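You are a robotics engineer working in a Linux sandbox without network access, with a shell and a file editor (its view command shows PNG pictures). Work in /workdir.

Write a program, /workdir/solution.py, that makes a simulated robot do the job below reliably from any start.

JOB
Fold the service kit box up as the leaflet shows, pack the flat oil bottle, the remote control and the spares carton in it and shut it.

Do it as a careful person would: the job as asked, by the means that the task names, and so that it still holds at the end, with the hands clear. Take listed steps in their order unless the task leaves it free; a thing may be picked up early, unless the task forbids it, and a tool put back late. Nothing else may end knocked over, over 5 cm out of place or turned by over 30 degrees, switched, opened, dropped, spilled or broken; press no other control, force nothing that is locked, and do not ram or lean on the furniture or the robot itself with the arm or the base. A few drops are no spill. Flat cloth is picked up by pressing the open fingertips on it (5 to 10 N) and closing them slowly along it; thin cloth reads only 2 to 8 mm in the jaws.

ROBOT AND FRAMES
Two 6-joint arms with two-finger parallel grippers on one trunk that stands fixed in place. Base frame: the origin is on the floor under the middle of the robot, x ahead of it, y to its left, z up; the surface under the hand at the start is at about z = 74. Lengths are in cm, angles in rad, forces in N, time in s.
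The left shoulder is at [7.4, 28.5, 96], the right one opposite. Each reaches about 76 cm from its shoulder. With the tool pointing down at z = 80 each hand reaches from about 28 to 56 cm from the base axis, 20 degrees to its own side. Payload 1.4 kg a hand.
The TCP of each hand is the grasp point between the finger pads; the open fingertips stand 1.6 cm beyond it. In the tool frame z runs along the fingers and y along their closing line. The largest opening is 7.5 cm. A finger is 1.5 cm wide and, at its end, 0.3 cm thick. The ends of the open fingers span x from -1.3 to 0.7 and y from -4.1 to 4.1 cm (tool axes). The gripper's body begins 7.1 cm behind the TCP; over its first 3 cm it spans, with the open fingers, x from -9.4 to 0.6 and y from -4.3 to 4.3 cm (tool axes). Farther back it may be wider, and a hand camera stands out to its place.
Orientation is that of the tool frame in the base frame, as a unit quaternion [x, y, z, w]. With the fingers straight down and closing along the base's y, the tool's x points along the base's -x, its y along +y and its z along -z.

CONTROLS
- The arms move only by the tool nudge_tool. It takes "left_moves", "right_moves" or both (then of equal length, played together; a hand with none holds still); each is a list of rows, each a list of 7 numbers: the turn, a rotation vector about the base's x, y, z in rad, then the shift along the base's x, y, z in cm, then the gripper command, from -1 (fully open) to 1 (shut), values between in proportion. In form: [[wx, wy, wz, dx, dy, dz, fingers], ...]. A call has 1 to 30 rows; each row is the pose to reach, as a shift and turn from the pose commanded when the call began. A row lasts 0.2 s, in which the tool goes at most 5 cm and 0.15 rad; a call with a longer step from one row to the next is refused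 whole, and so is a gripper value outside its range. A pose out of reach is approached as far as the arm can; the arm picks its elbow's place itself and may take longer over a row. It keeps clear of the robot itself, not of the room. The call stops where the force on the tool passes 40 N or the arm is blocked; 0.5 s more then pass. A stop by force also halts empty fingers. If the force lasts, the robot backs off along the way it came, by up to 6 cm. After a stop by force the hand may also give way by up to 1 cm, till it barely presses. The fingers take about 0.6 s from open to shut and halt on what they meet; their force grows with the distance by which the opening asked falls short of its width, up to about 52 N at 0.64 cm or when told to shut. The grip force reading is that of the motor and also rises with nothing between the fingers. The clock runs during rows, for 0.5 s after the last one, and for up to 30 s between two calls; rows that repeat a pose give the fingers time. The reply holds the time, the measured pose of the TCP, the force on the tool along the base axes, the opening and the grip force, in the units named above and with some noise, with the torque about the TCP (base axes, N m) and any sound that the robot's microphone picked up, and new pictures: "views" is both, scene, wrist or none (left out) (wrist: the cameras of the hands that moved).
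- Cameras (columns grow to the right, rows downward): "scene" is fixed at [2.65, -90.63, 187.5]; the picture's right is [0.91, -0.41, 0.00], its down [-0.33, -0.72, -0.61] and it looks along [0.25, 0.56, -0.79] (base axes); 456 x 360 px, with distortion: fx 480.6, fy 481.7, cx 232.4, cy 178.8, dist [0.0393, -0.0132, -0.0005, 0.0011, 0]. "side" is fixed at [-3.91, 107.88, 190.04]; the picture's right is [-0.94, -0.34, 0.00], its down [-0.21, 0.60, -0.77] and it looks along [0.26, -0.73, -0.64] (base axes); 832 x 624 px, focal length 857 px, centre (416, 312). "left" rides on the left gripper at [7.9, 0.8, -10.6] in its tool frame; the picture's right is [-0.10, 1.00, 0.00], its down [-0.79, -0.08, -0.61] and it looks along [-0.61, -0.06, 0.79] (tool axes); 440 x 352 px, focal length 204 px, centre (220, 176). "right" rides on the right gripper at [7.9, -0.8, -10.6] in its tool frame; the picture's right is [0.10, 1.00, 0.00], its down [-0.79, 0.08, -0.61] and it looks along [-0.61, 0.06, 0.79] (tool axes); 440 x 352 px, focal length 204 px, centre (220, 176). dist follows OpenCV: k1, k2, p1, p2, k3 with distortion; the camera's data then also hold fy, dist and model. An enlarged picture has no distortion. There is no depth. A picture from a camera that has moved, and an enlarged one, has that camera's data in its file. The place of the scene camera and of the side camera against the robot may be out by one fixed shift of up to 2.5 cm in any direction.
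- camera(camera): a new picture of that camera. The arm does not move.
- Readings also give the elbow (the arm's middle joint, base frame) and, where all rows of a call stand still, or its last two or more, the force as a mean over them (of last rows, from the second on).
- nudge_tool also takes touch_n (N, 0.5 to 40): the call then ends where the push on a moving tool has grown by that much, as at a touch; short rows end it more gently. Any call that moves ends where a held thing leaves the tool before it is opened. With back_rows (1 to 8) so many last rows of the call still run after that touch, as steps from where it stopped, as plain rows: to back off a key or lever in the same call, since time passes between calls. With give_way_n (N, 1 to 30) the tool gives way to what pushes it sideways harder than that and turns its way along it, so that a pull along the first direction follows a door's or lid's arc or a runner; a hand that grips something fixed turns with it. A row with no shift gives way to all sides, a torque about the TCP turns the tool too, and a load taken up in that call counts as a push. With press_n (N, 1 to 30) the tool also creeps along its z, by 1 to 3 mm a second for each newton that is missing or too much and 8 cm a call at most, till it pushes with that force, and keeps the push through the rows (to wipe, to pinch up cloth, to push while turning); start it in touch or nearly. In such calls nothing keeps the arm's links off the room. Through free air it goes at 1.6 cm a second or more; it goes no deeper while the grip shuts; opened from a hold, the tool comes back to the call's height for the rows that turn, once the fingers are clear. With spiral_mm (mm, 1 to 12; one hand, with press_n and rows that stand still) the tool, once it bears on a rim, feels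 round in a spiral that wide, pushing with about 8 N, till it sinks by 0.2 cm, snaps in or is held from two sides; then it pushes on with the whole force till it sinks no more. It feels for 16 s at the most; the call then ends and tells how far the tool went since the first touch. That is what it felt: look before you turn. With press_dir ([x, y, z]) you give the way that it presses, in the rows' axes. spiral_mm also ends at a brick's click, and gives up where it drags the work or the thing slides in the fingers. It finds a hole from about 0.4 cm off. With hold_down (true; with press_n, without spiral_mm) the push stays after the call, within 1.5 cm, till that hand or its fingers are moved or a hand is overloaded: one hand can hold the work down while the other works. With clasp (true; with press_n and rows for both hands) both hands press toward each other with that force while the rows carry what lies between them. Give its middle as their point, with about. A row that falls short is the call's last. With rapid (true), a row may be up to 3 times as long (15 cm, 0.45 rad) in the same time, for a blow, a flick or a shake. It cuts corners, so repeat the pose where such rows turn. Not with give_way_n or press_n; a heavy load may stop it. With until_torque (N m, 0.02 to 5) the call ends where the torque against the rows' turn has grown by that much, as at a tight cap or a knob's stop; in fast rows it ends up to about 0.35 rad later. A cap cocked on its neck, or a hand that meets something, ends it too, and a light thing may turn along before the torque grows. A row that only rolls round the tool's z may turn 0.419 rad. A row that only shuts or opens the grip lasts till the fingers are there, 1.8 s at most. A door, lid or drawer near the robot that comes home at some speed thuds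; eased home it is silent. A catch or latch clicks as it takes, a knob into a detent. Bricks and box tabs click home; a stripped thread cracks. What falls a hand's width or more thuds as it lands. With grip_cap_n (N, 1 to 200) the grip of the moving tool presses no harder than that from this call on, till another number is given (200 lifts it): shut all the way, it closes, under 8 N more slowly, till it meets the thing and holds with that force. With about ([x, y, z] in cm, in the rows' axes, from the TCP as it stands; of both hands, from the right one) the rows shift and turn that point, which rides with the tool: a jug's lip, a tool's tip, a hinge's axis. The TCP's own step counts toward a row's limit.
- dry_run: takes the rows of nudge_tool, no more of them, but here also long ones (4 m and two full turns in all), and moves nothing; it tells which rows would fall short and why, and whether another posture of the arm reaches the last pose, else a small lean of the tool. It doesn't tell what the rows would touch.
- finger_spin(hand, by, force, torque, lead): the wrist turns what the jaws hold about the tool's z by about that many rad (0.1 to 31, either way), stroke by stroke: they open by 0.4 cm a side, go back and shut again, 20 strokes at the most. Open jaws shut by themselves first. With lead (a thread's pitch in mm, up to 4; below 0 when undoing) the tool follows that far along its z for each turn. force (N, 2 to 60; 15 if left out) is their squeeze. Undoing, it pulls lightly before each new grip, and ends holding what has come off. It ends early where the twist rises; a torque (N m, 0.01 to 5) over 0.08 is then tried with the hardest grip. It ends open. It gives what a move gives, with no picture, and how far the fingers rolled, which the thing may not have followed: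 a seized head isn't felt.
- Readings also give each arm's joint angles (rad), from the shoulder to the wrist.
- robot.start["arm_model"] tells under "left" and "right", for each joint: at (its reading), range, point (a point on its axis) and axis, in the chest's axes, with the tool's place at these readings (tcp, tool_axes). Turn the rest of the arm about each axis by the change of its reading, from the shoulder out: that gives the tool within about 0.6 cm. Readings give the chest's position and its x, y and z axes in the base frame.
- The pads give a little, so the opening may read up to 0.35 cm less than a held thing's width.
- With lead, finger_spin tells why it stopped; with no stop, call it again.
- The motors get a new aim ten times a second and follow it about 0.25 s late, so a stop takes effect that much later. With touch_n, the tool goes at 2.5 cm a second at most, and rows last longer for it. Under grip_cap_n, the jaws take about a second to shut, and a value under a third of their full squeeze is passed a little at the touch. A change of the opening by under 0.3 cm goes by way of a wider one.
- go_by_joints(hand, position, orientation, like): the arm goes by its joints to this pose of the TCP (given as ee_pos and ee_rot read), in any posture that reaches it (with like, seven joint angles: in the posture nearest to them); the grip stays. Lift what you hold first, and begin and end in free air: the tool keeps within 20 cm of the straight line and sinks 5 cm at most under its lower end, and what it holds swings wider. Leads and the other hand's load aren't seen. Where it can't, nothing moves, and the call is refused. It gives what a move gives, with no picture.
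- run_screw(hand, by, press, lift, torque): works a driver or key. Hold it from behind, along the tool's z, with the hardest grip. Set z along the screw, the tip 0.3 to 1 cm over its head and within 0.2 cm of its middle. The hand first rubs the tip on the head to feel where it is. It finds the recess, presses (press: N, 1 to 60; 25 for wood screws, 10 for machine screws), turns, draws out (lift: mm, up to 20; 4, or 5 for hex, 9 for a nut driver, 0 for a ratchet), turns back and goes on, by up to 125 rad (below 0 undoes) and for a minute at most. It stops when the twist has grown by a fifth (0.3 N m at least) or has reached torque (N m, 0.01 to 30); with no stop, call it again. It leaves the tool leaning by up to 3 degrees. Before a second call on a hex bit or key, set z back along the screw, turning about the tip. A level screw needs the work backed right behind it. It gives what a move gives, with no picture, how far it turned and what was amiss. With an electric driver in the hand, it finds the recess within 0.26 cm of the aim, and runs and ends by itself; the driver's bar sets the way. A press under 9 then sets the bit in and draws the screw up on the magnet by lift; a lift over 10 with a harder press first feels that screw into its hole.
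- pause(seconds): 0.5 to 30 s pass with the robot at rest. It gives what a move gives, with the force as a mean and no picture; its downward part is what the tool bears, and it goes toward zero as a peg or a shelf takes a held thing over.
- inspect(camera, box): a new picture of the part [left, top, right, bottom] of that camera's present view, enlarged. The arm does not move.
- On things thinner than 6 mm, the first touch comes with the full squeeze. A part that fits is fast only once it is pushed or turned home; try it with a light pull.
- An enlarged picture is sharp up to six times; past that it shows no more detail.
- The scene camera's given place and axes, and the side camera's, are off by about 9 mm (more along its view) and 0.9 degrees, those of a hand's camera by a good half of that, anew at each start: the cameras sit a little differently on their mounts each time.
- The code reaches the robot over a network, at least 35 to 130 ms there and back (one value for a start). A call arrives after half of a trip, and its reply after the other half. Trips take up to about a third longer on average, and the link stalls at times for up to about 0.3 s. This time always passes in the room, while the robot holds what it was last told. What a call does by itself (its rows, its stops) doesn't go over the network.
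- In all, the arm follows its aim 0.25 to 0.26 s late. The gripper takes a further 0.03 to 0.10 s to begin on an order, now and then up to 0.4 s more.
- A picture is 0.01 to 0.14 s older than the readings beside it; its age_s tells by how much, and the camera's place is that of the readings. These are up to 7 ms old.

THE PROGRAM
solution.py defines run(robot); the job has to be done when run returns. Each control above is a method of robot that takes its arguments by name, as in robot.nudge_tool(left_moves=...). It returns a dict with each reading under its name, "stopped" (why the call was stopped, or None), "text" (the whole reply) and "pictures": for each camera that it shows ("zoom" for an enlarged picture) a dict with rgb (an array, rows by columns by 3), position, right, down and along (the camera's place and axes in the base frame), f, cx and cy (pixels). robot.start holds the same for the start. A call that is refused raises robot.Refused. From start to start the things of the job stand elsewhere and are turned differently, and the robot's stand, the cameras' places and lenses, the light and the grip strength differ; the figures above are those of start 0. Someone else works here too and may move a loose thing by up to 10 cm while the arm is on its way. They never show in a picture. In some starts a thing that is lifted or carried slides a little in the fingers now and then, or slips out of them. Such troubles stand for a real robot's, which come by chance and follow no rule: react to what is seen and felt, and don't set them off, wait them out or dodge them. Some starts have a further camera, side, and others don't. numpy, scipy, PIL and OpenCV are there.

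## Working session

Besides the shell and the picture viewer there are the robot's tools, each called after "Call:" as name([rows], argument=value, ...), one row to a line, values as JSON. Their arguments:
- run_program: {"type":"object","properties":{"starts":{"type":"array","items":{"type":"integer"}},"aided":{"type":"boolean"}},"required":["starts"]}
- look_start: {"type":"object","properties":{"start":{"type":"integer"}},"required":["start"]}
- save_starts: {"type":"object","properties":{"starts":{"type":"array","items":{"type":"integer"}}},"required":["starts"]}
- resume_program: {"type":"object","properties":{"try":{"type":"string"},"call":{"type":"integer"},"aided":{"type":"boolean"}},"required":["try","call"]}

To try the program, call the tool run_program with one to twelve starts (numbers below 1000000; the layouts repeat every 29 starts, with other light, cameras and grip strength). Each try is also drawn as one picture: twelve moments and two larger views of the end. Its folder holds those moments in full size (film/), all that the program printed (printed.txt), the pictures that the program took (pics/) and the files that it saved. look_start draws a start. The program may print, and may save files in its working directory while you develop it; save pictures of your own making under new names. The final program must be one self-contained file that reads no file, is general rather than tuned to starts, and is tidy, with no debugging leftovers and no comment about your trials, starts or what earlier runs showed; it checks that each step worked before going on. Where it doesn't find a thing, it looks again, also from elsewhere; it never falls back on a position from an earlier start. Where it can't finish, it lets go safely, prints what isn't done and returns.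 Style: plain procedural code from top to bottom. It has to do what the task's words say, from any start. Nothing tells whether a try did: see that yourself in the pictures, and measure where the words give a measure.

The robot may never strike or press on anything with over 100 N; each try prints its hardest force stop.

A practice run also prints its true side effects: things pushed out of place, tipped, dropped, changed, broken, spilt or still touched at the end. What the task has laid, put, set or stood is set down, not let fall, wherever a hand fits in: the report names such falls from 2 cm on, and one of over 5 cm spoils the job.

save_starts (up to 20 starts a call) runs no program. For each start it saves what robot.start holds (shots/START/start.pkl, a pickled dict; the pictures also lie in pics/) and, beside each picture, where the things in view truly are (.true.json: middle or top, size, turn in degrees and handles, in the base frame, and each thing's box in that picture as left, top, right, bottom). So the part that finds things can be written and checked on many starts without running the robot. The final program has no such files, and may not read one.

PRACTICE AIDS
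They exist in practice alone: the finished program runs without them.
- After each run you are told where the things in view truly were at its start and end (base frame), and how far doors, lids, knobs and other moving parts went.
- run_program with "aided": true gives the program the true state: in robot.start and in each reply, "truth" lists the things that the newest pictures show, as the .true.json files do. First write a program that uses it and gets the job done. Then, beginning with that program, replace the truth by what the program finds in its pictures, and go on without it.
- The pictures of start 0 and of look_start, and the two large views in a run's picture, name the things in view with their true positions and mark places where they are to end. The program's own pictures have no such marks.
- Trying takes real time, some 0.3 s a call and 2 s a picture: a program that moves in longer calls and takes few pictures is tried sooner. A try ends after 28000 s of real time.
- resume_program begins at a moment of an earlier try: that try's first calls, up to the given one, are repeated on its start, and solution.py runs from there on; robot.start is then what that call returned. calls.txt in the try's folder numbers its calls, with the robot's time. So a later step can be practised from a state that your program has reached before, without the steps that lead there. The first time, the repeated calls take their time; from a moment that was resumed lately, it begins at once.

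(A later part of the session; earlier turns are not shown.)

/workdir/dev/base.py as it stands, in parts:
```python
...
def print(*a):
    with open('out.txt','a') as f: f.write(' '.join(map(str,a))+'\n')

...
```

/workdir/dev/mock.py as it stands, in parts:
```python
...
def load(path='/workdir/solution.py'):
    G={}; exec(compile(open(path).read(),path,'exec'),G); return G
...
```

```bash
cd /workdir && cat dev/p4_fold.py dev/p5_pack.py
```

```text
# ---------------------------------------------------------------- folding

LENGTH = {'side': 4.82, 'wing': 4.05, 'flap': 3.92, 'ear': 5.98, 'rear': 5.53, 'inner': 4.64, 'front': 10.1}
# Force (N) at the free edge under which a crease gives way.
YIELD = {'side': 4.7, 'wing': 5.2, 'flap': 7, 'front': 3}


def crease(name):
    """A point of a panel's crease, its axis, the way the unfolded panel lies from it, and the inner normal there."""
    parent, point, axis, _ = PANELS[name]
    R, t = panel_frames(S['est'])[parent]
    return t + R @ vec(*point, 0), R @ axis, R @ cross(Z, axis), R[:, 2]


def askew(axis, out, tilt, lean, finger):
    """Fingers down across a crease: tilted over it, leaning along it, the given finger on the outside."""
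    return turn(axis, tilt) @ turn(out, lean) @ tool_axes(-Z, finger * out)


def pinch_up(name, places, press=19):
    """One fingertip stands just inside the crease while the other takes the panel's edge up."""
    at, axis, out, up = crease(name)
    span = LENGTH[name.strip('+-')] + 0.45
    along = box_dir(*np.abs(PANELS[name][2]))

    def pose(place, lean, finger, tilt, w, force=0):
        return aim(at + place * along - 0.45 * out + CARD / 2 * up, askew(axis, out, tilt * DEG, lean, finger),
                   w, -finger, -force * Z)

    hand, option = choose(lambda hand, *o: [pose(*o, -4, span + 0.7, press), pose(*o, 27, span, press)],
                          (places, np.arange(-0.4, 0.41, 0.1), (1, -1)),
                          lambda hand, place, lean, finger: 0.01 * abs(place - np.mean(places)) + 0.9 * lean ** 2)
    say('pinch', name, hand, option)
    withdraw(OTHER[hand])
    start = pose(*option, -4, span + 0.7)
    travel(hand, above(hand, start, 7))
    move(**{hand: above(hand, start, 0.7)}, grip_cap_n=15)
    settle(hand)
    move(step=0.4, still=2, **{hand: [start, {'f': -press * Z, 'e': 0.6 * start['e']}]}); trace(hand)
    move(still=4, **{hand: {**pose(*option, -4, span, press), 'w': span - 1.4, 'e': 0.6 * start['e']}}); trace(hand)
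    move(**{hand: {**pose(*option, 27, span, press), 'w': span - 1.4}}, views=V); trace(hand)
    move(still=2, **{hand: {'w': span + 0.9}})
    move(step=1.5, **{hand: [{'f': np.zeros(3)}, above(hand, pose(*option, 15, span + 0.9), 7)]}, grip_cap_n=200, views=V); trace(hand)


def take_hold(hand, hold):
    travel(hand, above(hand, hold, 7))
    move(**{hand: above(hand, hold, 0.5)})
    move(still=2, **{hand: hold})


def let_go(hand):
    move(**{hand: [{'f': np.zeros(3)}, above(hand, S['goal'][hand], 7)]})


def push_over(name, places, spots, angle, wait, forces=()):
    """The other hand holds the card while a finger takes a raised panel over to the angle."""
    at, axis, out, up = crease(name)
    length, need = LENGTH[name.strip('+-')], YIELD[name.strip('+-')]
    along = box_dir(*np.abs(PANELS[name][2]))
    edge = on_panel('inner', 0, -18.3)[0] - at if name == 'front' else turn(axis, S['est'][name][0]) @ out
    begin = np.arctan2(edge @ up, edge @ out) / DEG
    lap = min(length * np.sin(begin * DEG), 1.4)

    def pose(place, tilt, lean, finger, a, off=0.0):
        ray, normal = turn(axis, a * DEG) @ out, turn(axis, a * DEG) @ up
        if a < 90:
            tip = length * ray - CARD / 2 * normal - np.interp(a, (45, 80), (lap, 1.4)) * up + off * out
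            f = need * np.clip((a - begin) / max(begin + 5, 14), 0, 1) * normal - np.interp(a, (30, 60, 90), (7.5, 3.5, 0)) * ray
        else:
            tip, f = (length - 1.4) * ray - (CARD / 2 + off) * normal, 1.2 * need * normal
        return aim(at + place * along + tip, askew(axis, out, tilt, lean, finger), 6.5, finger, f * (off == 0))

    hand, option, hold = choose_pair(lambda hand, *o: [pose(*o, begin, 0.8), pose(*o, 35), pose(*o, 90), pose(*o, angle)],
                                     (places, (-0.06, -0.13, -0.2), np.arange(-0.6, 0.61, 0.15), (1, -1)),
                                     lambda hand, place, tilt, lean, finger: 0.015 * abs(place - np.mean(places)) + 0.5 * lean ** 2 + 0.3 * tilt,
                                     spots, 22, {name: 90}, {name: angle})
    say('push', name, hand, option, 'hold', box_frame()[1].T @ (hold['p'] - on_box(0, 0)), hold['R'][:, 2])
    withdraw()
    take_hold(OTHER[hand], hold); trace(OTHER[hand])
    start = pose(*option, begin, 0.7)
    travel(hand, above(hand, start, 7))
    move(**{hand: above(hand, start, 0.6)})
    settle(hand)
    low = 0.0
    if begin < 15:
        move(step=0.4, still=2, **{hand: {**start, 'f': -2.5 * Z}}); trace(hand)
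        low = miss(hand)[2]
    raised = lambda goal: {**goal, 'p': goal['p'] + low * Z}
    first = raised(pose(*option, begin))
    move(step=0.35, **{hand: [raised(start), {**first, 'f': -2 * out}, {'f': -5 * out}]}, views=V); trace(hand)
    move(step=0.5, **{hand: [raised(pose(*option, a)) for a in (begin + 6, begin + 14, begin + 24)]}, views=V); trace(hand)
    upto = min(angle, 136) if forces else angle
    push(hand, [pose(*option, a) for a in np.r_[np.linspace(min(begin + 38, upto), upto, int((upto - begin) / 20)), upto]], views=V)
    for k, force in enumerate(forces):
        goal = pose(*option, min(angle, 140 + 4 * k))
        move(step=0.5, still=3, **{hand: {**goal, 'f': force * unit(goal['f'])}}, views=V); trace(hand)
    call('pause', seconds=wait); trace(OTHER[hand])
    back = np.linspace(angle, 0.55 * angle, 4)
    move(step=1, **{hand: [pose(*option, a, 0.1) for a in back[1:]] + [above(hand, pose(*option, back[-1] - 10, 1), 6)]}, views=V)
    trace(hand)
    let_go(OTHER[hand])
    return hand


def on_panel(name, x, y, angle=None):
    """A point of the flat blank, and the card's inner normal there, with that panel at an angle."""
    R, t = panel_frames(S['est'] if angle is None else {**S['est'], name: vec(angle * DEG)})[name]
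    return t + R @ vec(x, y, 0), R[:, 2]


# Points on the shut fingers, from their tips in tool axes.
SHUT = np.array([(x, side * np.interp(h, (0, 3, 7), (0.25, 0.7, 2.3)), -h) for h in np.arange(0, 7, 0.25)
                 for x in np.linspace(0.5, -0.5 - 0.87 * h, 5) for side in (1, -1)])


def turn_ear(name, angle, wait):
    """The shut fingers go round the corner and take the ear in with them."""
    sx, sy = (1 if '+' in name else -1), (1 if 'rear' in name else -1)
    begin = S['est'][name][0] / DEG

    frame = lambda a: panel_frames({**S['est'], name: vec(a * DEG)})[name]
    frames = {a: frame(a) for a in (begin, 8, 22, 38, 58, 65, 78, 80, 90, 100, 120, 138, angle)}

    def touch(R, a):
        """The fingertips' place on the blank, and from there to the point of the fingers that meets the ear."""
        share = np.clip(a / 70, 0, 1)
        place = vec(sx * (11.3 + 1.7 * share), sy * (13.1 - 1.4 * share), 0)
        points = SHUT @ R.T @ frames[a][0]
        points = points[(np.abs(place + points)[:, :2] < (14.85, 13.8)).all(1)]
        return place, points[points[:, 2].argmax()]

    def pose(hand, lean, roll, swing, a, off=0.0, force=0.0):
        R, (axes, origin) = natural(hand, on_box(sx * 10, sy * 9), lean, roll, swing), frames[a]
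        place, lead = touch(R, a)
        return aim(origin + axes @ (place - (CARD / 2 + lead[2] + off) * Z), R, f=force * axes[:, 2])

    def cost(hand, lean, roll, swing):
        R = natural(hand, on_box(sx * 10, sy * 9), lean, roll, swing)
        high = max(abs(sum(touch(R, a))[0]) - 10.15 for a in (8, 22, 38))
        return 0.15 * (lean ** 2 + swing ** 2) + 0.3 * max(high - 2.3, 0) + 0.08 * touch(R, angle)[1][2]

    hand, option, hold = choose_pair(lambda hand, *o: [pose(hand, *o, begin, 1), pose(hand, *o, 58 if begin < 58 else 100), pose(hand, *o, angle)],
                                     ((-0.15, 0.05, 0.25, 0.45, 0.65), np.arange(-1.8, 1.9, 0.3), (-0.5, -0.25, 0, 0.25, 0.5)), cost,
                                     base_spots(-sx * vec(-4, 0, 4), -sy * vec(-2, 2, 6), 0, 0, 0.005), 20)
    say('high', [round(abs(sum(touch(pose(hand, *option, 8)['R'], a))[0]) - 10.15, 1) for a in (8, 22, 38)], touch(pose(hand, *option, 8)['R'], angle)[1])
    say('ear', name, hand, option, 'hold', box_frame()[1].T @ (hold['p'] - on_box(0, 0)), hold['R'][:, 2])
    withdraw()
    take_hold(OTHER[hand], hold)
    start = pose(hand, *option, begin, 1)
    travel(hand, above(hand, start, 6))
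    move(**{hand: start})
    push(hand, [pose(hand, *option, a, 0, 1.5) for a in (8, 22, 38, 58, 78, 100, 120, 138, angle, angle) if a > begin], most=6, views=V)
    call('pause', seconds=wait)
    move(step=1, **{hand: [pose(hand, *option, a, 0.1) for a in (120, 90, 80)] + [above(hand, pose(hand, *option, 80), 6)]}, views=V)
    trace(hand)
    let_go(OTHER[hand])


def stand_up(name):
    """One fingertip holds the base down while the other finger presses a side wall upright."""
    at, axis, out, up = crease(name)

    def pose(place, tilt, lean, finger, w, force=0):
        R = askew(axis, out, tilt, lean, finger)
        return aim(at + place * box_dir(0, 1) - 1.5 * out + CARD / 2 * up, R, w, -finger, -force * Z)

    hand, option = choose(lambda hand, *o: [pose(*o, 4.5, 10), above(hand, pose(*o, 4.5), 7)],
                          ((-2, 0, 2), (0.03, 0.1, 0.2, 0.3), np.arange(-0.6, 0.61, 0.15), (1, -1)),
                          lambda hand, place, tilt, lean, finger: 0.01 * abs(place) + 0.4 * lean ** 2 + 0.3 * tilt)
    say('stand', name, hand, option)
    withdraw(OTHER[hand])
    travel(hand, above(hand, pose(*option, 5), 8))
    move(**{hand: [pose(*option, 5), pose(*option, 5, 10)]}, views=V); trace(hand)
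    shut = 1.5 * np.cos(option[1]) - 4.7 * np.sin(option[1]) - 0.2
    move(step=0.5, still=4, **{hand: pose(*option, max(shut, 0.5), 10)}, grip_cap_n=4, views=V); trace(hand)
    move(step=0.7, **{hand: [pose(*option, 4.5, 10), pose(*option, 4.5)]}, grip_cap_n=200)
    move(**{hand: above(hand, pose(*option, 4.5), 8)}, views=V); trace(hand)


def roll_front():
    """One finger raises the front wall and takes the inner wall over the ears; then both squeeze it home."""
    axis, out = box_dir(-1, 0), box_dir(0, -1)
    bent = [S['est'][name][0] / DEG for name in ('front', 'top', 'inner')]

    def pose(place, lean, finger, angles, tilt, f, off=0.0):
        est = {**S['est'], **{n: vec(a * DEG) for n, a in zip(('front', 'top', 'inner'), angles)}}
        R, t = panel_frames(est)['inner']
        tip = t + R @ vec(place, np.interp(sum(angles), (100, 150), (-16.0, -17.0)), -CARD / 2) + off * out
        w = np.interp(sum(angles), (80, 110), (2, 5.5))
        if sum(angles) > 190:
            w = (on_box(0, -8.3) - tip) @ out / np.cos(tilt * DEG)
        return aim(tip, askew(axis, out, tilt * DEG, lean, finger), w, -finger, box_dir(0, *f))

    def way(hand, *o):
        return [pose(*o, bent, -25, (0, 0), 3.3), pose(*o, bent, -25, (0, 0)), pose(*o, (70, bent[1] + 4, bent[2] + 4), -22, (1.5, 0)),
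                pose(*o, (87, bent[1] + 9, bent[2] + 9), -15, (3, -1)), pose(*o, (90, 28, 16), -15, (4, -4)),
                pose(*o, (90, 52, 20), -15, (3, -6.5)), pose(*o, (90, 72, 22), -15, (2.5, -8)),
                pose(*o, (90, 90, 26), -15, (2.5, -8)), pose(*o, (90, 95, 38), -12, (3, -8)),
                pose(*o, (90, 95, 55), -6, (3, -6)), pose(*o, (90, 92, 75), -2, (3, -4)), pose(*o, (90, 90, 90), 0, (3, -3))]

    hand, option, hold = choose_pair(lambda *o: way(*o)[::2], ((-1.5, 0, 1.5), np.arange(-0.45, 0.46, 0.15), (1, -1)),
                                     lambda hand, place, lean, finger: 0.01 * abs(place) + 0.5 * lean ** 2,
                                     base_spots((-3, 0, 3), (1, 3, 5, 7), 0, 0), 22)
    say('roll', hand, option, 'hold', box_frame()[1].T @ (hold['p'] - on_box(0, 0)), hold['R'][:, 2])
    goals = way(hand, *option)
    withdraw()
    take_hold(OTHER[hand], hold); trace(OTHER[hand])
    travel(hand, above(hand, goals[0], 5))
    move(**{hand: goals[0]}, views=V); trace(hand)
    push(hand, goals[1:], views=V, gain=0.4)
    move(still=4, **{hand: {'w': 0}}, views=V); trace(hand)
    peek()
    move(still=2, **{hand: [{'w': 3, 'f': np.zeros(3)}]}, views=V); trace(hand)
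    move(**{hand: above(hand, S['goal'][hand], 11)}, views=V); trace(hand)
    let_go(OTHER[hand])


def stroke(name, places, angle, wait):
    """One fingertip holds the card down inside the crease while the other finger takes the panel up,
    as far as it will go or to the angle."""
    length = LENGTH[name.strip('+-')]
    rests = S['est'][name][0]
    flat = rests < 8 * DEG
    inside = min(6.6 - length * np.cos(rests), 2.2 if flat else 3.6)
    stop = lambda tilt: 90 + tilt + np.arcsin(min((inside * np.cos(tilt * DEG) - 0.54) / length, 1)) / DEG
    tilts = np.arange(15, 31)
    last = 22 if flat else 30 if rests < 35 * DEG else np.interp(angle, [stop(t) for t in tilts], tilts)

    def pose(place, lean, finger, tilt, w, press=0.0):
        at, axis, out, up = crease(name)
        tip = at + place * box_dir(*np.abs(PANELS[name][2])) - inside * out + CARD / 2 * up
        inward = 0.07 if flat or rests > 50 * DEG else np.interp(tilt, (5, 25), (0.07, 0.3))
        return {**aim(tip, askew(axis, out, tilt * DEG, lean, finger), w + 0.6, -finger, -press * (Z + inward * out)), 'w': w}

    hand, (*option, top) = choose(
        lambda hand, place, lean, finger, top: [pose(place, lean, finger, -3, 6.5, 21), pose(place, lean, finger, top, 4, 21)],
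        (places, (0,) if rests < 14 * DEG else np.arange(-0.4, 0.41, 0.1), (1, -1), (last, last - 4, last - 8)),
        lambda hand, place, lean, finger, top: 0.01 * abs(place - np.mean(places)) + 0.9 * lean ** 2 - 0.02 * top)
    say('stroke', name, hand, option, top, 'inside', inside, 'rests', rests / DEG)
    withdraw(OTHER[hand])
    width = lambda: S['reply'][hand + '_grip_width'] + 0.1
    shut = inside * np.cos(top * DEG) + length * np.cos((angle - top) * DEG) if angle < 110 else 0
    w, first = min(inside + length * np.cos(rests) + 0.7, OPEN), -3 if flat else 0
    start = pose(*option, first, w)
    travel(hand, above(hand, start, 6))
    move(**{hand: above(hand, start, 0.7)})
    settle(hand)
    share = 0.7 if flat else 1
    move(step=0.4, **{hand: [start, {'f': pose(*option, first, w, 21)['f'], 'e': share * start['e']}]})
    goal = pose(*option, first, w - 1, 21)
    move(still=6, grip_cap_n=13 if flat else 15, **{hand: {**goal, 'w': shut, 'e': share * goal['e']}}, views=V); trace(hand)
    lap = max(length * np.sin(rests - first * DEG) - inside * np.sin(first * DEG) - 0.3 * flat, 0.1)
    for tilt in np.r_[np.linspace(first, top, 4)[1:], [top, top] * (not flat)]:
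        bend = np.arcsin(min((lap + inside * np.sin(tilt * DEG)) / length, 1))
        w = max(min(length * np.cos(bend) + inside * np.cos(tilt * DEG) - 0.3, width()), shut)
        move(still=2, **{hand: {**pose(*option, tilt, w, 21), 'w': shut}}, views=V); trace(hand)
        if width() < 0.5:
            break
    if not flat and 0.5 < width() < inside * np.cos(top * DEG):
        call('pause', seconds=wait)
    move(step=0.7, **{hand: [pose(*option, tilt, min(max(width() + 2, 4.5), OPEN), 15), pose(*option, 10, OPEN, 5)]})
    move(grip_cap_n=200, **{hand: [{'f': np.zeros(3)}, above(hand, pose(*option, 10, OPEN), 7)]}, views=V); trace(hand)
    sync()


def fold(name, places, angle, least):
    for _ in range(7):
        if S['est'][name][0] > least * DEG:
            return
        stroke(name, places, angle, 10)


# ---------------------------------------------------------------- moving the box, packing, shutting

def drag(target, walls):
    """A hand takes one of the upright walls and slides the box to the target (x, y, turn)."""
    now = S['est']['box'].copy()

    def pose(hand, name, place, lean, finger, share, w=0.0):
        origin, axes = box_frame({**S['est'], 'box': now + share * (target - now)})
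        _, point, axis, _ = PANELS[name]
        R = axes @ askew(axis, cross(Z, axis), 0, lean, finger)
        return aim(origin + axes @ (vec(*point, 2.2) + place * np.abs(axis)), R, w)

    hand, option = choose(lambda hand, *o: [pose(hand, *o, 0), pose(hand, *o, 1), pose(hand, *o, 0.5)],
                          (walls, (-3, 0, 3), np.arange(-0.6, 0.61, 0.15), (1, -1)),
                          lambda hand, name, place, lean, finger: 0.01 * abs(place) + 0.2 * lean ** 2)
    say('drag', hand, option)
    withdraw(OTHER[hand])
    start = pose(hand, *option, 0, 4)
    travel(hand, above(hand, start, 7))
    move(**{hand: start})
    move(still=3, **{hand: {'w': 0}}, grip_cap_n=30, views=V); trace(hand)
    move(step=1.5, **{hand: [pose(hand, *option, share) for share in np.linspace(0.1, 1, 10)]}, views=V); trace(hand)
    settle(hand)
    move(still=2, **{hand: {'w': 4}}, grip_cap_n=200)
    move(**{hand: above(hand, S['goal'][hand], 7)}, views=V); trace(hand)
    S['est']['box'] = target.copy()


# name: width, length, height, and its place across the box
ITEMS = {'oil bottle': (3.8, 10.7, 2.0, (-5.9, 0)), 'remote control': (3.6, 9.6, 1.7, (5.9, 0)), 'spares carton': (4.4, 6.6, 2.0, (0, 3))}


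def carry(name, place, heading):
    """Take a thing across its width and set it down at a place, its width along the heading."""
    width = ITEMS[name][0]
    x, y, angle = S['items'][name]
    centre = vec(x, y, S['est']['table'][0])

    def pose(at, angle, way, lean, w, swing=0.0):
        R = tool_axes(-Z, way * turn(Z, angle)[:, 0]) @ turn(X, swing) @ turn(Y, lean)
        return aim(at + Z * (0.45 + 0.5 * abs(lean)) + 0.6 * np.tan(lean) * unit(R[:, 0] * vec(1, 1, 0)), R, w)

    def ends(hand, first, second, lean, swing):
        return [pose(centre, angle, first, lean, width + 2.6, swing), pose(place, heading, second, lean, width + 1)]

    hand, option = choose(ends, ((1, -1), (1, -1), np.arange(-0.75, 0.76, 0.15), (-0.2, 0, 0.2)),
                          lambda hand, first, second, lean, swing: 0.3 * lean ** 2 + 3 * swing ** 2)
    say('carry', name, hand, option)
    take, put = ends(hand, *option)
    withdraw(OTHER[hand])
    travel(hand, above(hand, take, 9))
    move(**{hand: above(hand, take, 2.5)})
    settle(hand)
    move(step=1, **{hand: take}, views=V); trace(hand)
    move(still=4, **{hand: {'w': 0}}, grip_cap_n=20); trace(hand)
    move(**{hand: above(hand, {**take, 'w': 0}, 10)}, views=V); trace(hand)
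    travel(hand, above(hand, {**put, 'w': 0}, 10))
    move(**{hand: above(hand, {**put, 'w': 0}, 5.5)})
    settle(hand)
    move(step=1, **{hand: [{**put, 'w': 0}, {'f': -3 * Z}]}, views=V); trace(hand)
    move(still=3, **{hand: {'w': put['w'], 'f': np.zeros(3)}}, grip_cap_n=200); trace(hand)
    move(**{hand: above(hand, put, 10)}, views=V); trace(hand)


def lid_angles(angle, flap=None):
    """The lid turned by an angle from lying flat: first the back wall rises, then the lid bends."""
    return {'back': min(angle, 90), 'lid': max(angle - 90, 0), 'flap': S['est']['flap'][0] / DEG if flap is None else flap}


def bent(angles):
    return panel_frames({**S['est'], **{name: vec(a * DEG) for name, a in angles.items()}})


def bear_on(frame, place, R, edge):
    """Where the shut fingers' tips are when they touch a lid panel from outside, over a place on it,
    and how far they then stand off the card."""
    axes, origin = frame
    points = SHUT @ R.T @ axes
    lead = points[(place[1] + points[:, 1] > edge[0]) & (place[1] + points[:, 1] < edge[1]), 2].max()
    return origin + axes @ vec(*place, -CARD / 2 - lead), lead


POSTURES = ((-0.15, 0.05, 0.25, 0.45, 0.65), np.arange(-1.8, 1.9, 0.3), (-0.5, -0.25, 0, 0.25, 0.5))


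def raise_back():
    """One hand takes the flap and lifts the lid and the back wall by it."""
    frames = {a: bent(lid_angles(a))['flap'] for a in range(0, 91, 10)}
    rests = S['est']['flap'][0] / DEG

    def pose(hand, place, lean, finger, first, top, a, w=0.0, force=0.0):
        axes, origin = frames[a]
        tilt = max(first, rests - 90 + a)
        return aim(origin + axes @ vec(place, 29.4, 0), askew(box_dir(1, 0), box_dir(0, 1), tilt * DEG, lean, finger), w,
                   f=force * turn(box_dir(1, 0), a * DEG) @ vec(*box_dir(0, 0.5)[:2], 1))

    hand, option, hold = choose_pair(lambda hand, *o: [pose(hand, *o, a) for a in (0, o[-1], 30)],
                                     ((-4, 0, 4), np.arange(-0.6, 0.61, 0.15), (1, -1), (-30, -22), (60, 70, 80, 90)),
                                     lambda hand, place, lean, finger, first, top: 0.005 * abs(place) + 0.3 * lean ** 2 + 0.003 * (first - top),
                                     base_spots((-4, 0, 4), (-3, 0), 0, 0), 16)
    say('raise', hand, option, 'hold', box_frame()[1].T @ (hold['p'] - on_box(0, 0)), hold['R'][:, 2])
    withdraw()
    take_hold(OTHER[hand], hold)
    start = pose(hand, *option, 0, 4)
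    start['p'] = start['p'] + box_dir(0, 0.5, 0.6)
    travel(hand, {**start, 'p': start['p'] - 6 * start['R'][:, 2]})
    move(**{hand: start}, views=V); trace(hand)
    move(still=5, grip_cap_n=25, **{hand: pose(hand, *option, 0)}, views=V); trace(hand)
    top = option[-1]
    for part in (range(10, 31, 10), range(40, top + 1, 10)):
        move(step=1.2, **{hand: [pose(hand, *option, a, 0, 1.5) for a in part]}, views=V); trace(hand)
    call('pause', seconds=8)
    move(step=1.2, **{hand: [pose(hand, *option, a) for a in range(top - 10, top // 2 - 5, -10)]}, views=V); trace(hand)
    move(still=2, grip_cap_n=200, **{hand: {'w': 4}})
    away = S['goal'][hand]['p'] - 5 * S['goal'][hand]['R'][:, 2]
    move(**{hand: [{'p': away}, {'p': away + 3 * Z}]}, views=V); trace(hand)
    let_go(OTHER[hand])


def back_off(hand, length):
    """Let the force go and draw the hand back along its fingers."""
    goal = S['goal'][hand]
    move(**{hand: [{'f': np.zeros(3)}, {'p': goal['p'] - length * goal['R'][:, 2]}]})


def lower_lid(upto=145):
    """The shut fingers take the lid up and over while the other hand holds the front wall down."""
    begin = (S['est']['back'][0] + S['est']['lid'][0]) / DEG
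    frames = {a: bent(lid_angles(a))['lid'] for a in (30, 45, 60, 75, 90, 105, 118, 130, 138, upto)}
    frames[begin] = panel_frames(S['est'])['lid']

    def pose(hand, lean, roll, swing, a, force=2.0):
        R = natural(hand, on_box(0, 5), lean, roll, swing)
        tip, lead = bear_on(frames[a], (0, np.interp(a, (20, 60, 110, 145), (26.9, 26.0, 26.0, 24))), R, (13, 28.3))
        return {**aim(tip, R, f=force * frames[a][0] @ vec(0, -np.interp(a, (30, 60), (1.5, 0)), 1)), 'lead': lead}

    hand, option, hold = choose_pair(lambda hand, *o: [pose(hand, *o, a) for a in (begin, 90, 118, upto)], POSTURES,
                                     lambda hand, lean, roll, swing: 0.15 * (lean ** 2 + swing ** 2) + 0.1 * pose(hand, lean, roll, swing, 90)['lead'],
                                     [(0.003 * abs(x), on_box(x, -7.95, 5.1)) for x in (-6, -3, 0, 3, 6)], 12,
                                     lid_angles(118), lid_angles(132), lid_angles(upto))
    say('lower', hand, option, 'hold', box_frame()[1].T @ (hold['p'] - on_box(0, 0)), hold['R'][:, 2], hold['R'][:, 1])
    withdraw()
    take_hold(OTHER[hand], hold); trace(OTHER[hand])
    start = pose(hand, *option, begin, 0)
    start['p'] = start['p'] + box_dir(0, 4)
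    travel(hand, above(hand, start, 6))
    move(**{hand: start})
    for part in ((begin, 30, 45, 60, 75), (90, 105, 118), (130, 138, upto)):
        move(step=1.2, **{hand: [pose(hand, *option, a) for a in part if a >= begin]}, views=V); trace(hand)
    call('pause', seconds=8)
    back_off(OTHER[hand], 6)
    S['est'].update(back=vec(90 * DEG), lid=vec((upto - 90) * DEG))
    return hand


def tuck_flap(rear):
    """The front hand takes the lid over by its flap; the rear hand stands behind the back wall as a post
    while the flap is pressed in and led down behind the front wall."""
    front, rests = OTHER[rear], S['est']['flap'][0] / DEG
    now = 90 + S['est']['lid'][0] / DEG
    path = [(now, rests), (now + 3, rests + 8), (150, 70), (153, 85), (156, 98), (160, 108), (164, 110), (168, 110), (171, 108)]

    def pose(hand, lean, roll, swing, a, b, share=1.0, off=0.0):
        R, frames = natural(hand, on_box(0, -8), lean, roll, swing), bent(lid_angles(a, b))
        tip, lead = bear_on(frames['flap'], (0, 30.6), R, (28.3, 32.2))
        levers = [tip - frames[name][1] - frames[name][0] @ vec(0, y, 0) for name, y in (('lid', 12.95), ('flap', 28.27))]
        f = np.linalg.solve([cross(box_dir(1, 0), lever) for lever in levers] + [box_dir(1, 0)],
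                            vec(25, np.interp(b, (rests, 100), (4, 25)), 0))
        return {**aim(tip - off * frames['flap'][0][:, 2], R, f=share * f), 'lead': lead}

    def flap_cost(hand, *o):
        first, last = pose(hand, *o, *path[0]), pose(hand, *o, *path[5])
        return 0.1 * (o[0] ** 2 + o[2] ** 2) + 0.5 * (first['lead'] + last['lead'] - (SHUT @ last['R'].T)[:, 2].min())

    def post(hand, lean, roll, swing, force=0.0):
        R = natural(hand, on_box(0, 9), lean, roll, swing)
        points = SHUT @ R.T @ box_frame()[1]
        lead = [-points[(points[:, 2] > low) & (points[:, 2] < 4.9), 1].min() for low in (-9, 3.9)]
        return {**aim(on_box(0, 8.5 + lead[0], -points[:, 2].min()), R, f=force * box_dir(0, -0.2, -1)), 'lead': lead}

    busy = arm_balls(rear, S['goal'][rear])
    options = [f for f in ranked(front, lambda hand, *o: [pose(hand, *o, *path[k]) for k in (0, 5, -1)],
                                 ((-0.15, 0.05, 0.25, 0.45, 0.65, 0.85), np.arange(-1.8, 1.9, 0.3), (-0.5, -0.25, 0, 0.25, 0.5, 0.75)), flap_cost)
               if gap(arm_balls(front, f[2][0]), busy) > 0.5]
    if not options:
        raise Trouble('the flap cannot be reached')
    option = options[0][1]
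    say('tuck', option, [round(g['lead'], 2) for g in options[0][2]], options[0][2][0]['R'][:, 2], [g['f'] for g in options[0][2]])
    start = pose(front, *option, *path[0], 0, 2)
    move(**{front: [{'p': start['p'] + box_dir(0, -7, 1), 'R': start['R']}, {'p': start['p'] + box_dir(0, -2, 1)}]}, views=V); trace(front); sync()
    move(step=1, **{front: [pose(front, *option, *path[0], 0, 1), pose(front, *option, *path[1])]}, views=V); trace(front)
    back_off(rear, 5)
    card = card_balls()
    posts = [f for f in ranked(rear, lambda hand, *o: [post(hand, *o, 20)], POSTURES,
                               lambda hand, *o: 0.2 * (o[0] ** 2 + o[2] ** 2) + 0.1 * post(hand, *o)['lead'][0] - 0.5 * np.diff(post(hand, *o)['lead'])[0])
             if gap(arm_balls(rear, f[2][0]), (card[0][card[0][:, 2] > on_box(0, 0, 6.5)[2]], 0.3)) > 0]
    if not posts:
        raise Trouble('there is no room behind the box')
    say('post', posts[0][1], posts[0][2][0]['lead'], posts[0][2][0]['R'][:, 2])
    stand = post(rear, *posts[0][1])
    move(**{rear: [{'p': stand['p'] + box_dir(0, 2, 14), 'R': stand['R']}, {'p': stand['p'] + box_dir(0, 2.5, 8)}]}, views=V); trace(rear); sync()
    stand = post(rear, *posts[0][1])
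    move(**{rear: [{'p': stand['p'] + box_dir(0, 1.5, 0.6)}, {'p': stand['p'] + box_dir(0, 0, 0.5)}]})
    settle(rear)
    move(still=2, **{rear: [stand, post(rear, *posts[0][1], 20)]}, views=V); trace(rear)
    S['est']['box'][:2] += box_dir(0, 0.2)[:2]
    push(front, [pose(front, *option, *step) for step in path[2:]], most=16, views=V)
    peek()
    last = S['goal'][front]
    move(step=0.5, **{front: {'p': last['p'] + box_dir(0, -1.5, 0.6), 'f': np.zeros(3)}}, views=V); trace(front)
    peek()
    move(**{front: {'p': last['p'] + box_dir(0, -2, 6)}}, views=V); trace(front)
    move(**{front: [{'p': on_box(0, -4.5, 10)}, {'p': on_box(0, -4.5, 7.5)}]}, views=V); trace(front)
    push(front, [aim(on_box(0, -4.5, z), last['R'], f=-3 * Z) for z in (6.5, 5.7, 5.1, 4.9, 4.9)], most=12, views=V)
    call('pause', seconds=10)
    move(**{rear: [{'f': np.zeros(3)}, {'p': stand['p'] + box_dir(0, 2, 1)}, {'p': stand['p'] + box_dir(0, 2, 9)}]}, views=V); trace(rear)
    move(step=0.7, **{front: [{'f': np.zeros(3)}, {'p': on_box(0, -5, 9)}]}, views=V); trace(front)
```

```bash
cd /workdir && cat dev/d0.py dev/build.py dev/mock.py dev/out.sh dev/e39.py
```

```text
# ======== development harness
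import pickle, time, traceback, base64
LOG = []
_call = call
def call(name, **args):
    r = _call(name, **args)
    S['n'] = S.get('n', 0) + 1
    rec = {k: v for k, v in r.items() if k not in ('pictures', 'text')}
    rec['pics'] = {c: {a: b for a, b in p.items() if a != 'rgb'} for c, p in (r.get('pictures') or {}).items()}
    for c, p in (r.get('pictures') or {}).items():
        cv2.imwrite('c%03d_%s.png' % (S['n'], c), p['rgb'][:, :, ::-1])
    LOG.append((S['n'], name, args, rec, pickle.dumps({k: v for k, v in S.items() if k not in ('robot', 'reply') and not k.startswith('_')})))
    if r.get('stopped'): say('STOP', r['stopped'][:110])
    snd = [l for l in r['text'].split('\n') if l and name == 'nudge_tool' and not l.startswith(('left_', 'right_', 'chest', 'time_s')) and 'joints allow' not in l and 'stops so far' not in l and not r.get('stopped')]
    if snd: say('NOTE', snd)
    return r
def say(*a):
    with open('out.txt', 'a') as f: f.write('[%d] ' % S.get('n', 0) + ' '.join(str(np.round(x, 2)) if isinstance(x, (np.ndarray, float)) else str(x) for x in a) + '\n')
NAMES = {'left side': 'side-', 'right side': 'side+', 'left front ear': 'ear-', 'right front ear': 'ear+', 'left back ear': 'rear-', 'right back ear': 'rear+', 'front wall': 'front', 'wall top': 'top', 'inner wall': 'inner', 'back wall': 'back', 'lid': 'lid', 'lid flap': 'flap', 'left lid wing': 'wing-', 'right lid wing': 'wing+'}
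def things(r):
    out = {}
    for x in r.get('truth') or []:
        n = x['name'].replace('service kit ', '').replace('box ', '')
        out[NAMES.get(n, n)] = x
    return out
def true_box(T):
    b = T['box']; a = np.radians(b['yaw']); num = []
    for n in ('front', 'back'):
        if n in T: num.append((vec(*T[n]['pivot']) - b['centre']) * (1 if n == 'back' else -1))
    for n in ('side+', 'side-'):
        if n in T: num.append(turn(Z, np.pi / 2) @ (vec(*T[n]['pivot']) - b['centre']) * (1 if n == 'side+' else -1))
    if num:
        d = np.sum(num, 0); a2 = np.arctan2(-d[0], d[1]); a += np.clip((a2 - a + np.pi) % (2 * np.pi) - np.pi, -.009, .009)
    return vec(*b['centre'][:2], a)
def hinges(r):
    T = things(r)
    b = ' box %s %s t%s' % (T['box']['centre'], T['box']['yaw'], T['box']['tilt']) if 'box' in T else ''
    if b == S.get('_b'): b = ''
    elif b: S['_b'] = b
    return ' '.join('%s=%.0f' % (n, T[n]['now']) for n in CREASES if n in T and abs(T[n]['now']) > 0.5) + b
def show(h, tag=''):
    r = S['reply']; o, A = box_frame()
    f = lambda v, k=1: ','.join('%.*f' % (k, x) for x in v)
    say(tag, h[0].upper(), 'goal', f(A.T @ (S['goal'][h]['p'] - o)), 'miss', f(A.T @ miss(h), 2), 'F', f(A.T @ vec(*r.get(h + '_mean force', r[h + '_ft_force']))), 'w', r[h + '_grip_width'], hinges(r))
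def zoom(cam='side', P=None, rad=16):
    p = S['cams'][cam]; P = on_box(0, 0, 3) if P is None else P
    L = (P - p['position']) @ picture_axes(p); u, v = p['f'] * L[:2] / L[2] + [p['cx'], p['cy']]; s = p['f'] * rad / L[2]
    H, W = (624, 832) if cam == 'side' else (360, 456)
    return call('inspect', camera=cam, box=[int(max(0, u - s * 1.3)), int(max(0, v - s)), int(min(W, u + s * 1.3)), int(min(H, v + s))])
def peek(tag='', cam='side', P=None, rad=16):
    r = zoom(cam, P, rad); say(tag, 'peek', hinges(r)); return things(r)
def run(robot):
    np.set_printoptions(suppress=True, linewidth=200)
    try:
        if RESUME:
            S.update(pickle.loads(base64.b64decode(RESUME))); S['robot'] = robot; S['reply'] = robot.start
            for g in S['goal'].values(): g.setdefault('e', 0.0)
        else:
            pickle.dump({k: v for k, v in robot.start.items()}, open('start.pkl', 'wb'))
            S['cams'] = {c: {a: b for a, b in p.items() if a != 'rgb'} for c, p in robot.start['pictures'].items()}
        main(robot)
    except Exception:
        say(traceback.format_exc())
    finally:
        pickle.dump(LOG, open('log.pkl', 'wb'))
def tips(h, tag=''):
    r = S['reply']; o, A = box_frame(); p, R = hand_pose(h); w = r[h + '_grip_width']
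    f = lambda v, k=1: ','.join('%.*f' % (k, x) for x in v)
    t = sorted([A.T @ (p + s * w / 2 * R[:, 1] - o) for s in (1, -1)], key=lambda v: v[0] if abs((A.T @ R[:, 1])[0]) > abs((A.T @ R[:, 1])[1]) else v[1])
    z = A.T @ R[:, 2]
    say(tag, h[0].upper(), f(t[0], 2), '|', f(t[1], 2), 'tilt', f(np.degrees(np.arctan2(z[:2], -z[2])), 0), 'w', w, 'ff', r[h + '_finger_force'],
        'F', f(A.T @ vec(*r.get(h + '_mean force', r[h + '_ft_force']))), 'M', f(A.T @ vec(*r[h + '_ft_torque']), 2), hinges(r))
def best(h, p, z, y):
    return max((tool_axes(z, s * y) for s in (1, -1)), key=lambda R: room(h, dict(p=p, R=R)))
def sync(r=None):
    T = things(r or S['reply'])
    if 'box' in T:
        b = true_box(T); S['est']['box'] = S['gauge'] + b
    for n in CREASES:
        if n in T: S['est'][n] = vec(np.radians(T[n]['now']))
def deg(n): return float(np.degrees(S['est'][n][0]))
V = 'wrist'
def trace(h, tag=''):
    r = S['reply']; o, A = box_frame(); g = S['goal'][h]; R = hand_pose(h)[1]
    f = lambda v, k=1: ','.join('%.*f' % (k, x) for x in v)
    z = A.T @ R[:, 2]; want = g['p'] + g['e'] * g['R'][:, 1]
    say(tag, h[0].upper(), f(A.T @ (want - o)), 'miss', f(A.T @ (fingertip(h) - want), 2), 'tilt', f(np.degrees(np.arctan2(z[:2], -z[2])), 0), 'w', r[h + '_grip_width'], '%.0fN' % r[h + '_finger_force'],
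        'f', f(A.T @ g['f']), 'F', f(A.T @ vec(*r.get(h + '_mean force', r[h + '_ft_force']))), hinges(r))
def begin(robot):
    start_estimates(robot.start); start_arms(robot)
    tb = true_box(things(robot.start)); S['est']['box'] = tb.copy()
    for h in HANDS: pass
    say('agree', survey()); S['gauge'] = S['est']['box'] - tb; say('gauge', S['gauge'], S['est']['table'])
def base_spots(xs, ys, x0, y0, k=0.01):
    return [(k * np.hypot(x - x0, y - y0), on_box(x, y, CARD)) for x in xs for y in ys]
def sync_items(r=None):
    for n, x in things(r or S['reply']).items():
        for k in ITEMS:
            if n.endswith(k): S.setdefault('items', {})[k] = vec(*x['centre'][:2], np.radians(x['yaw']))
def gauge_items():
    """true item places -> the estimates' frame"""
    tb = S['est']['box'] - S['gauge']
    return {k: np.r_[(turn(Z, S['gauge'][2]) @ vec(*(v[:2] - tb[:2]), 0))[:2] + S['est']['box'][:2], v[2] + S['gauge'][2]] for k, v in S['items'].items()}
"""build.py exp.py [run_dir call]  -> solution.py"""
import sys,glob,pickle,base64
src=''.join(open(f).read() for f in sorted(glob.glob('/workdir/dev/p[0-9]_*.py')))+open('/workdir/dev/d0.py').read()
res='None'
if len(sys.argv)>2:
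    L=pickle.load(open(sys.argv[2]+'/log.pkl','rb')); n=int(sys.argv[3])
    off=L[-1][0]-int(open(sys.argv[2]+'/calls.txt').read().strip().split('\n')[-1].split()[0])
    st=pickle.loads([l for l in L if l[0]==n+off][0][4]); st['n']=n; print('offset',off,[l[1] for l in L if l[0]==n+off])
    res=repr(base64.b64encode(pickle.dumps(st)).decode())
src+='\nRESUME = '+res+'\n'+open(sys.argv[1]).read()
compile(src,'solution.py','exec')
open('/workdir/solution.py','w').write(src)
"""kinematic mock: python3 dev/mock.py start  (uses solution.py)"""
import sys,pickle,json,glob,os,time
sys.path.insert(0,'/workdir/dev')
from lay import layout
def load(path='/workdir/solution.py'):
    G={}; exec(compile(open(path).read(),path,'exec'),G); return G
class Mock:
    def __init__(s,G,n):
        s.G=G; s.start=pickle.load(open('/workdir/shots/%d/start.pkl'%n,'rb')); s.start['truth']=list(layout(n).values()); s.r=dict(s.start); s.t=0; s.calls=0
    def nudge_tool(s,**k):
        G=s.G; np=G['np']; S=G['S']; r=dict(s.r); r['stopped']=None; r['text']=''; r['truth']=[]; r['pictures']={}
        for h in G['HANDS']:
            if h+'_moves' in k:
                q=S['want'][h].copy()
                if h=='left': q=(q-[0,0,0,0,np.pi,0])*[-1,1,1,1,-1,-1]
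                r[h+'_joint angles']=[q[0],q[1],0,*q[2:]]; r[h+'_grip_width']=round(S['goal'][h]['w'],2); n=len(k[h+'_moves']); r[h+'_finger_force']=10; r[h+'_grip_width']=max(r[h+'_grip_width'],1)
        s.t+=0.2*n+0.7; s.calls+=1; s.r=r; return r
    def pause(s,seconds): s.t+=seconds; return s.r
    def inspect(s,**k): return s.r
    def camera(s,**k): return s.r
if __name__=='__main__':
    os.chdir('/workdir/tmp'); open('out.txt','w').close()
    G=load(); G['survey']=lambda: None; G['trace']=lambda *a: None
    m=Mock(G,int(sys.argv[1]))
    if len(sys.argv)>2:
        L=pickle.load(open('/workdir/'+sys.argv[2]+'/log.pkl','rb')); m.r=[l for l in L if l[0]<=int(sys.argv[3]) and 'left_ee_pos' in l[3]][-1][3]; m.r['text']=''; m.r['pictures']={}; m.start=m.r
    t=time.time(); G['run'](m); print(open('out.txt').read(), 'cpu %.1f'%(time.time()-t),'sim %.0f'%m.t,'calls',m.calls)
cat /workdir/runs/$1*/out.txt | sed -E -e "s/ (${2:-zzz})[+-]?=-?[0-9]+//g" -e 's/np.float64//g' -e 's/([0-9]\.[0-9]{2})[0-9]{6,}(e-[0-9]+)?/\1/g' | cut -c1-${3:-190}
def recentre(tol=1.2):
    b = S['est']['box'] - S['gauge']
    if abs(b[0] - 39) > tol or abs(b[1] + 7) > 2 or abs(b[2]) > 0.08:
        drag(vec(39, -7, 0) + S['gauge'], ('side-', 'side+')); sync()
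def main(robot):
    sync(); say(S['est']['table'], S['gauge'], S['est']['box'])
    S['est']['rear+'] = S['est']['rear-'] = vec(75 * DEG)
    recentre()
    turn_ear('rear+', 152, 6); sync()
    turn_ear('rear-', 152, 6); sync()
    for w in ('wing-', 'wing+'):
        for _ in range(7):
            recentre()
            if deg(w) > 85: break
            stroke(w, (19, 21, 23, 25), 152, 10)
    recentre()
    fold('flap', (-3, 0, 3), 95, 36)
    withdraw(); peek('lid', P=on_box(0, 20)); sync(); recentre()
    raise_back(); withdraw(); peek(); sync()
    S['items'] = {'oil bottle': vec(42.3, -39.9, 101 * DEG), 'remote control': vec(30.0, -34.9, -107 * DEG), 'spares carton': vec(29.1, 28.0, 167 * DEG)}
    S['items'] = gauge_items()
    for name in ITEMS:
        carry(name, on_box(*ITEMS[name][3], CARD), S['est']['box'][2])
    withdraw(); peek(); sync()
    tuck_flap(lower_lid()); withdraw(); peek(); call('pause', seconds=20); peek()
```

```bash
cd /workdir && python3 - <<'E'
import pickle,glob
import numpy as np
for d,n in (('runs/041_start7',275),):
    L=pickle.load(open(d+'/log.pkl','rb'))
    st=pickle.loads(L[-1][4]); print(L[-1][0], st['est']['table'], st['gauge'], st['est']['box'])
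E
tail -3 runs/041_start7/calls.txt; ls runs | tail -15; cat dev/e38.py; sh dev/out.sh 052 'front|top|inner|side|ear|rear' | tail -40
```

```text
299 [74.26864453] [0.74478016 0.7784924  0.01603314] [ 3.95447802e+01 -5.92150760e+00  1.22452749e-02]
297 651.9 s nudge_tool
298 653.1 s nudge_tool
299 654.6 s nudge_tool
038_start7
039_start7
040_start7
041_start7
042_start7
043_start7
044_start7
045_start7
046_start7
047_start7
048_start7
049_start7
050_start7
051_start7
052_start7
def main(robot):
    sync(); S['est']['back'] = vec(15 * DEG); S['est']['lid'] = vec(0)
    shut_lid(); withdraw(); peek(); call('pause', seconds=10); peek()
[588] shut left (0.45, (-0.59), -0.25) hold [-6.   -7.85  5.1 ] [ 0.09  0.33 -0.94] [0.86 0.45 0.24]
[591]  R -6.0,-7.8,5.1 miss -0.12,0.34,-0.03 tilt 6,18 w 0.0 45N f 0.0,0.0,-10.0 F -1.7,-1.3,14.5 back=14 lid=-1 flap=92 wing-=93 box [39.2, -6.9, 74.1] 0.0 t0
[594]  L -0.0,13.4,17.2 miss -0.08,-0.61,0.03 tilt 12,-32 w 0.0 46N f 0.0,-1.9,0.5 F -1.4,1.2,-0.5 back=68 lid=10 flap=92 wing+=92 wing-=93 box [39.3, -6.9, 74.3] 0.0 t1
[595]  L -0.0,2.3,16.6 miss -0.38,-0.29,-0.08 tilt 11,-31 w 0.0 45N f 0.0,-1.8,-0.9 F -0.8,2.5,1.1 back=91 lid=27 flap=92 wing+=92 wing-=93
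[596]  L -0.0,-0.9,12.9 miss -0.41,-0.71,0.21 tilt 11,-32 w 0.0 45N f -0.0,-1.3,-1.5 F -1.7,1.3,0.9 back=90 lid=50 flap=92 wing+=92 wing-=93 box [39.3, -6.9, 74.1] 0.0 t0
[597]  L -0.0,-1.7,10.9 miss -0.38,-0.66,0.16 tilt 11,-31 w 0.0 46N f 0.0,-1.0,-1.7 F -0.1,0.0,2.1 back=90 lid=60 flap=92 wing+=92 wing-=93
[598]  L 0.0,-2.5,9.5 miss -0.37,-0.38,0.15 tilt 11,-31 w 0.0 46N f -0.0,-0.7,-1.9 F 0.0,0.8,2.5 back=90 lid=67 flap=99 wing+=92 wing-=93
[599]  L -0.0,-2.9,8.4 miss -0.28,-0.39,0.20 tilt 11,-31 w 0.0 45N f 0.0,-0.6,-1.9 F 0.6,0.1,2.3 back=90 lid=73 flap=107 wing+=92 wing-=93
[600]  L 0.0,-3.2,7.3 miss -0.40,-0.41,0.02 tilt 11,-31 w 0.0 45N f 0.0,-0.3,-2.0 F -0.3,0.4,1.8 back=90 lid=80 flap=112 wing+=92 wing-=93
[601]  L -0.0,-3.3,6.3 miss -0.38,-0.28,0.61 tilt 11,-31 w 0.0 46N f 0.0,-0.2,-2.0 F 0.0,1.2,4.4 back=90 lid=82 flap=114 wing+=92 wing-=93
[602]  L -0.0,-3.4,5.3 miss -0.32,-0.21,1.51 tilt 11,-31 w 0.0 45N f -0.0,-0.0,-2.0 F -0.6,4.1,10.0 back=90 lid=82 flap=114 wing+=92 wing-=93
[603]  peek back=90 lid=82 flap=114 wing+=92 wing-=93
[604]  L -0.0,-3.4,5.3 miss -0.35,-0.19,1.31 tilt 11,-31 w 0.0 46N f 0.0,-0.0,-5.0 F -0.5,4.1,11.0 back=89 lid=84 flap=114 wing+=92 wing-=93
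[605]  L -0.0,-3.4,5.3 miss -0.30,-0.11,0.99 tilt 11,-30 w 0.0 45N f 0.0,-0.0,-10.0 F -1.3,3.6,15.4 back=87 lid=88 flap=114 wing+=92 wing-=93
[606] STOP stopped in row 6 (left hand): the force on the tool passed its limit at 40 N (the readings are from after the 
[609]  peek back=88 lid=93 flap=102 wing+=91 wing-=93 box [39.2, -6.6, 74.1] -1.0 t0
[610]  L -0.0,-3.4,6.3 miss 2.56,-3.35,4.78 tilt 17,-39 w 0.0 0N f 0.0,0.0,0.0 F -0.3,0.2,-0.8 back=85 lid=72 flap=102 wing+=91 wing-=93 box [40.1, -8.2, 74.1] 1.0 t0
[611]  L -0.0,-3.4,8.3 miss 2.36,-3.36,4.64 tilt 17,-39 w 0.0 0N f 0.0,0.0,0.0 F 0.4,-0.1,-0.1 back=78 lid=59 flap=102 wing+=91 wing-=92
[612]  L -0.0,-3.4,10.3 miss 2.39,-3.39,4.57 tilt 17,-39 w 0.0 0N f 0.0,0.0,0.0 F 0.2,-0.2,-1.4 back=50 lid=56 flap=102 wing+=91 wing-=92
[613]  L -0.0,-3.4,12.3 miss 2.29,-3.29,4.58 tilt 17,-39 w 0.0 0N f 0.0,0.0,0.0 F -0.3,0.5,-0.5 back=50 lid=56 flap=102 wing+=91 wing-=92
[614]  L -0.0,-3.4,20.3 miss 2.23,-3.19,5.05 tilt 18,-39 w 0.0 0N f 0.0,0.0,0.0 F -2.2,1.6,-1.1 lid=56 flap=102 wing+=91 wing-=92
[616]  peek lid=56 flap=102 wing+=91 wing-=92
[618]  peek lid=56 flap=102 wing+=91 wing-=92
```

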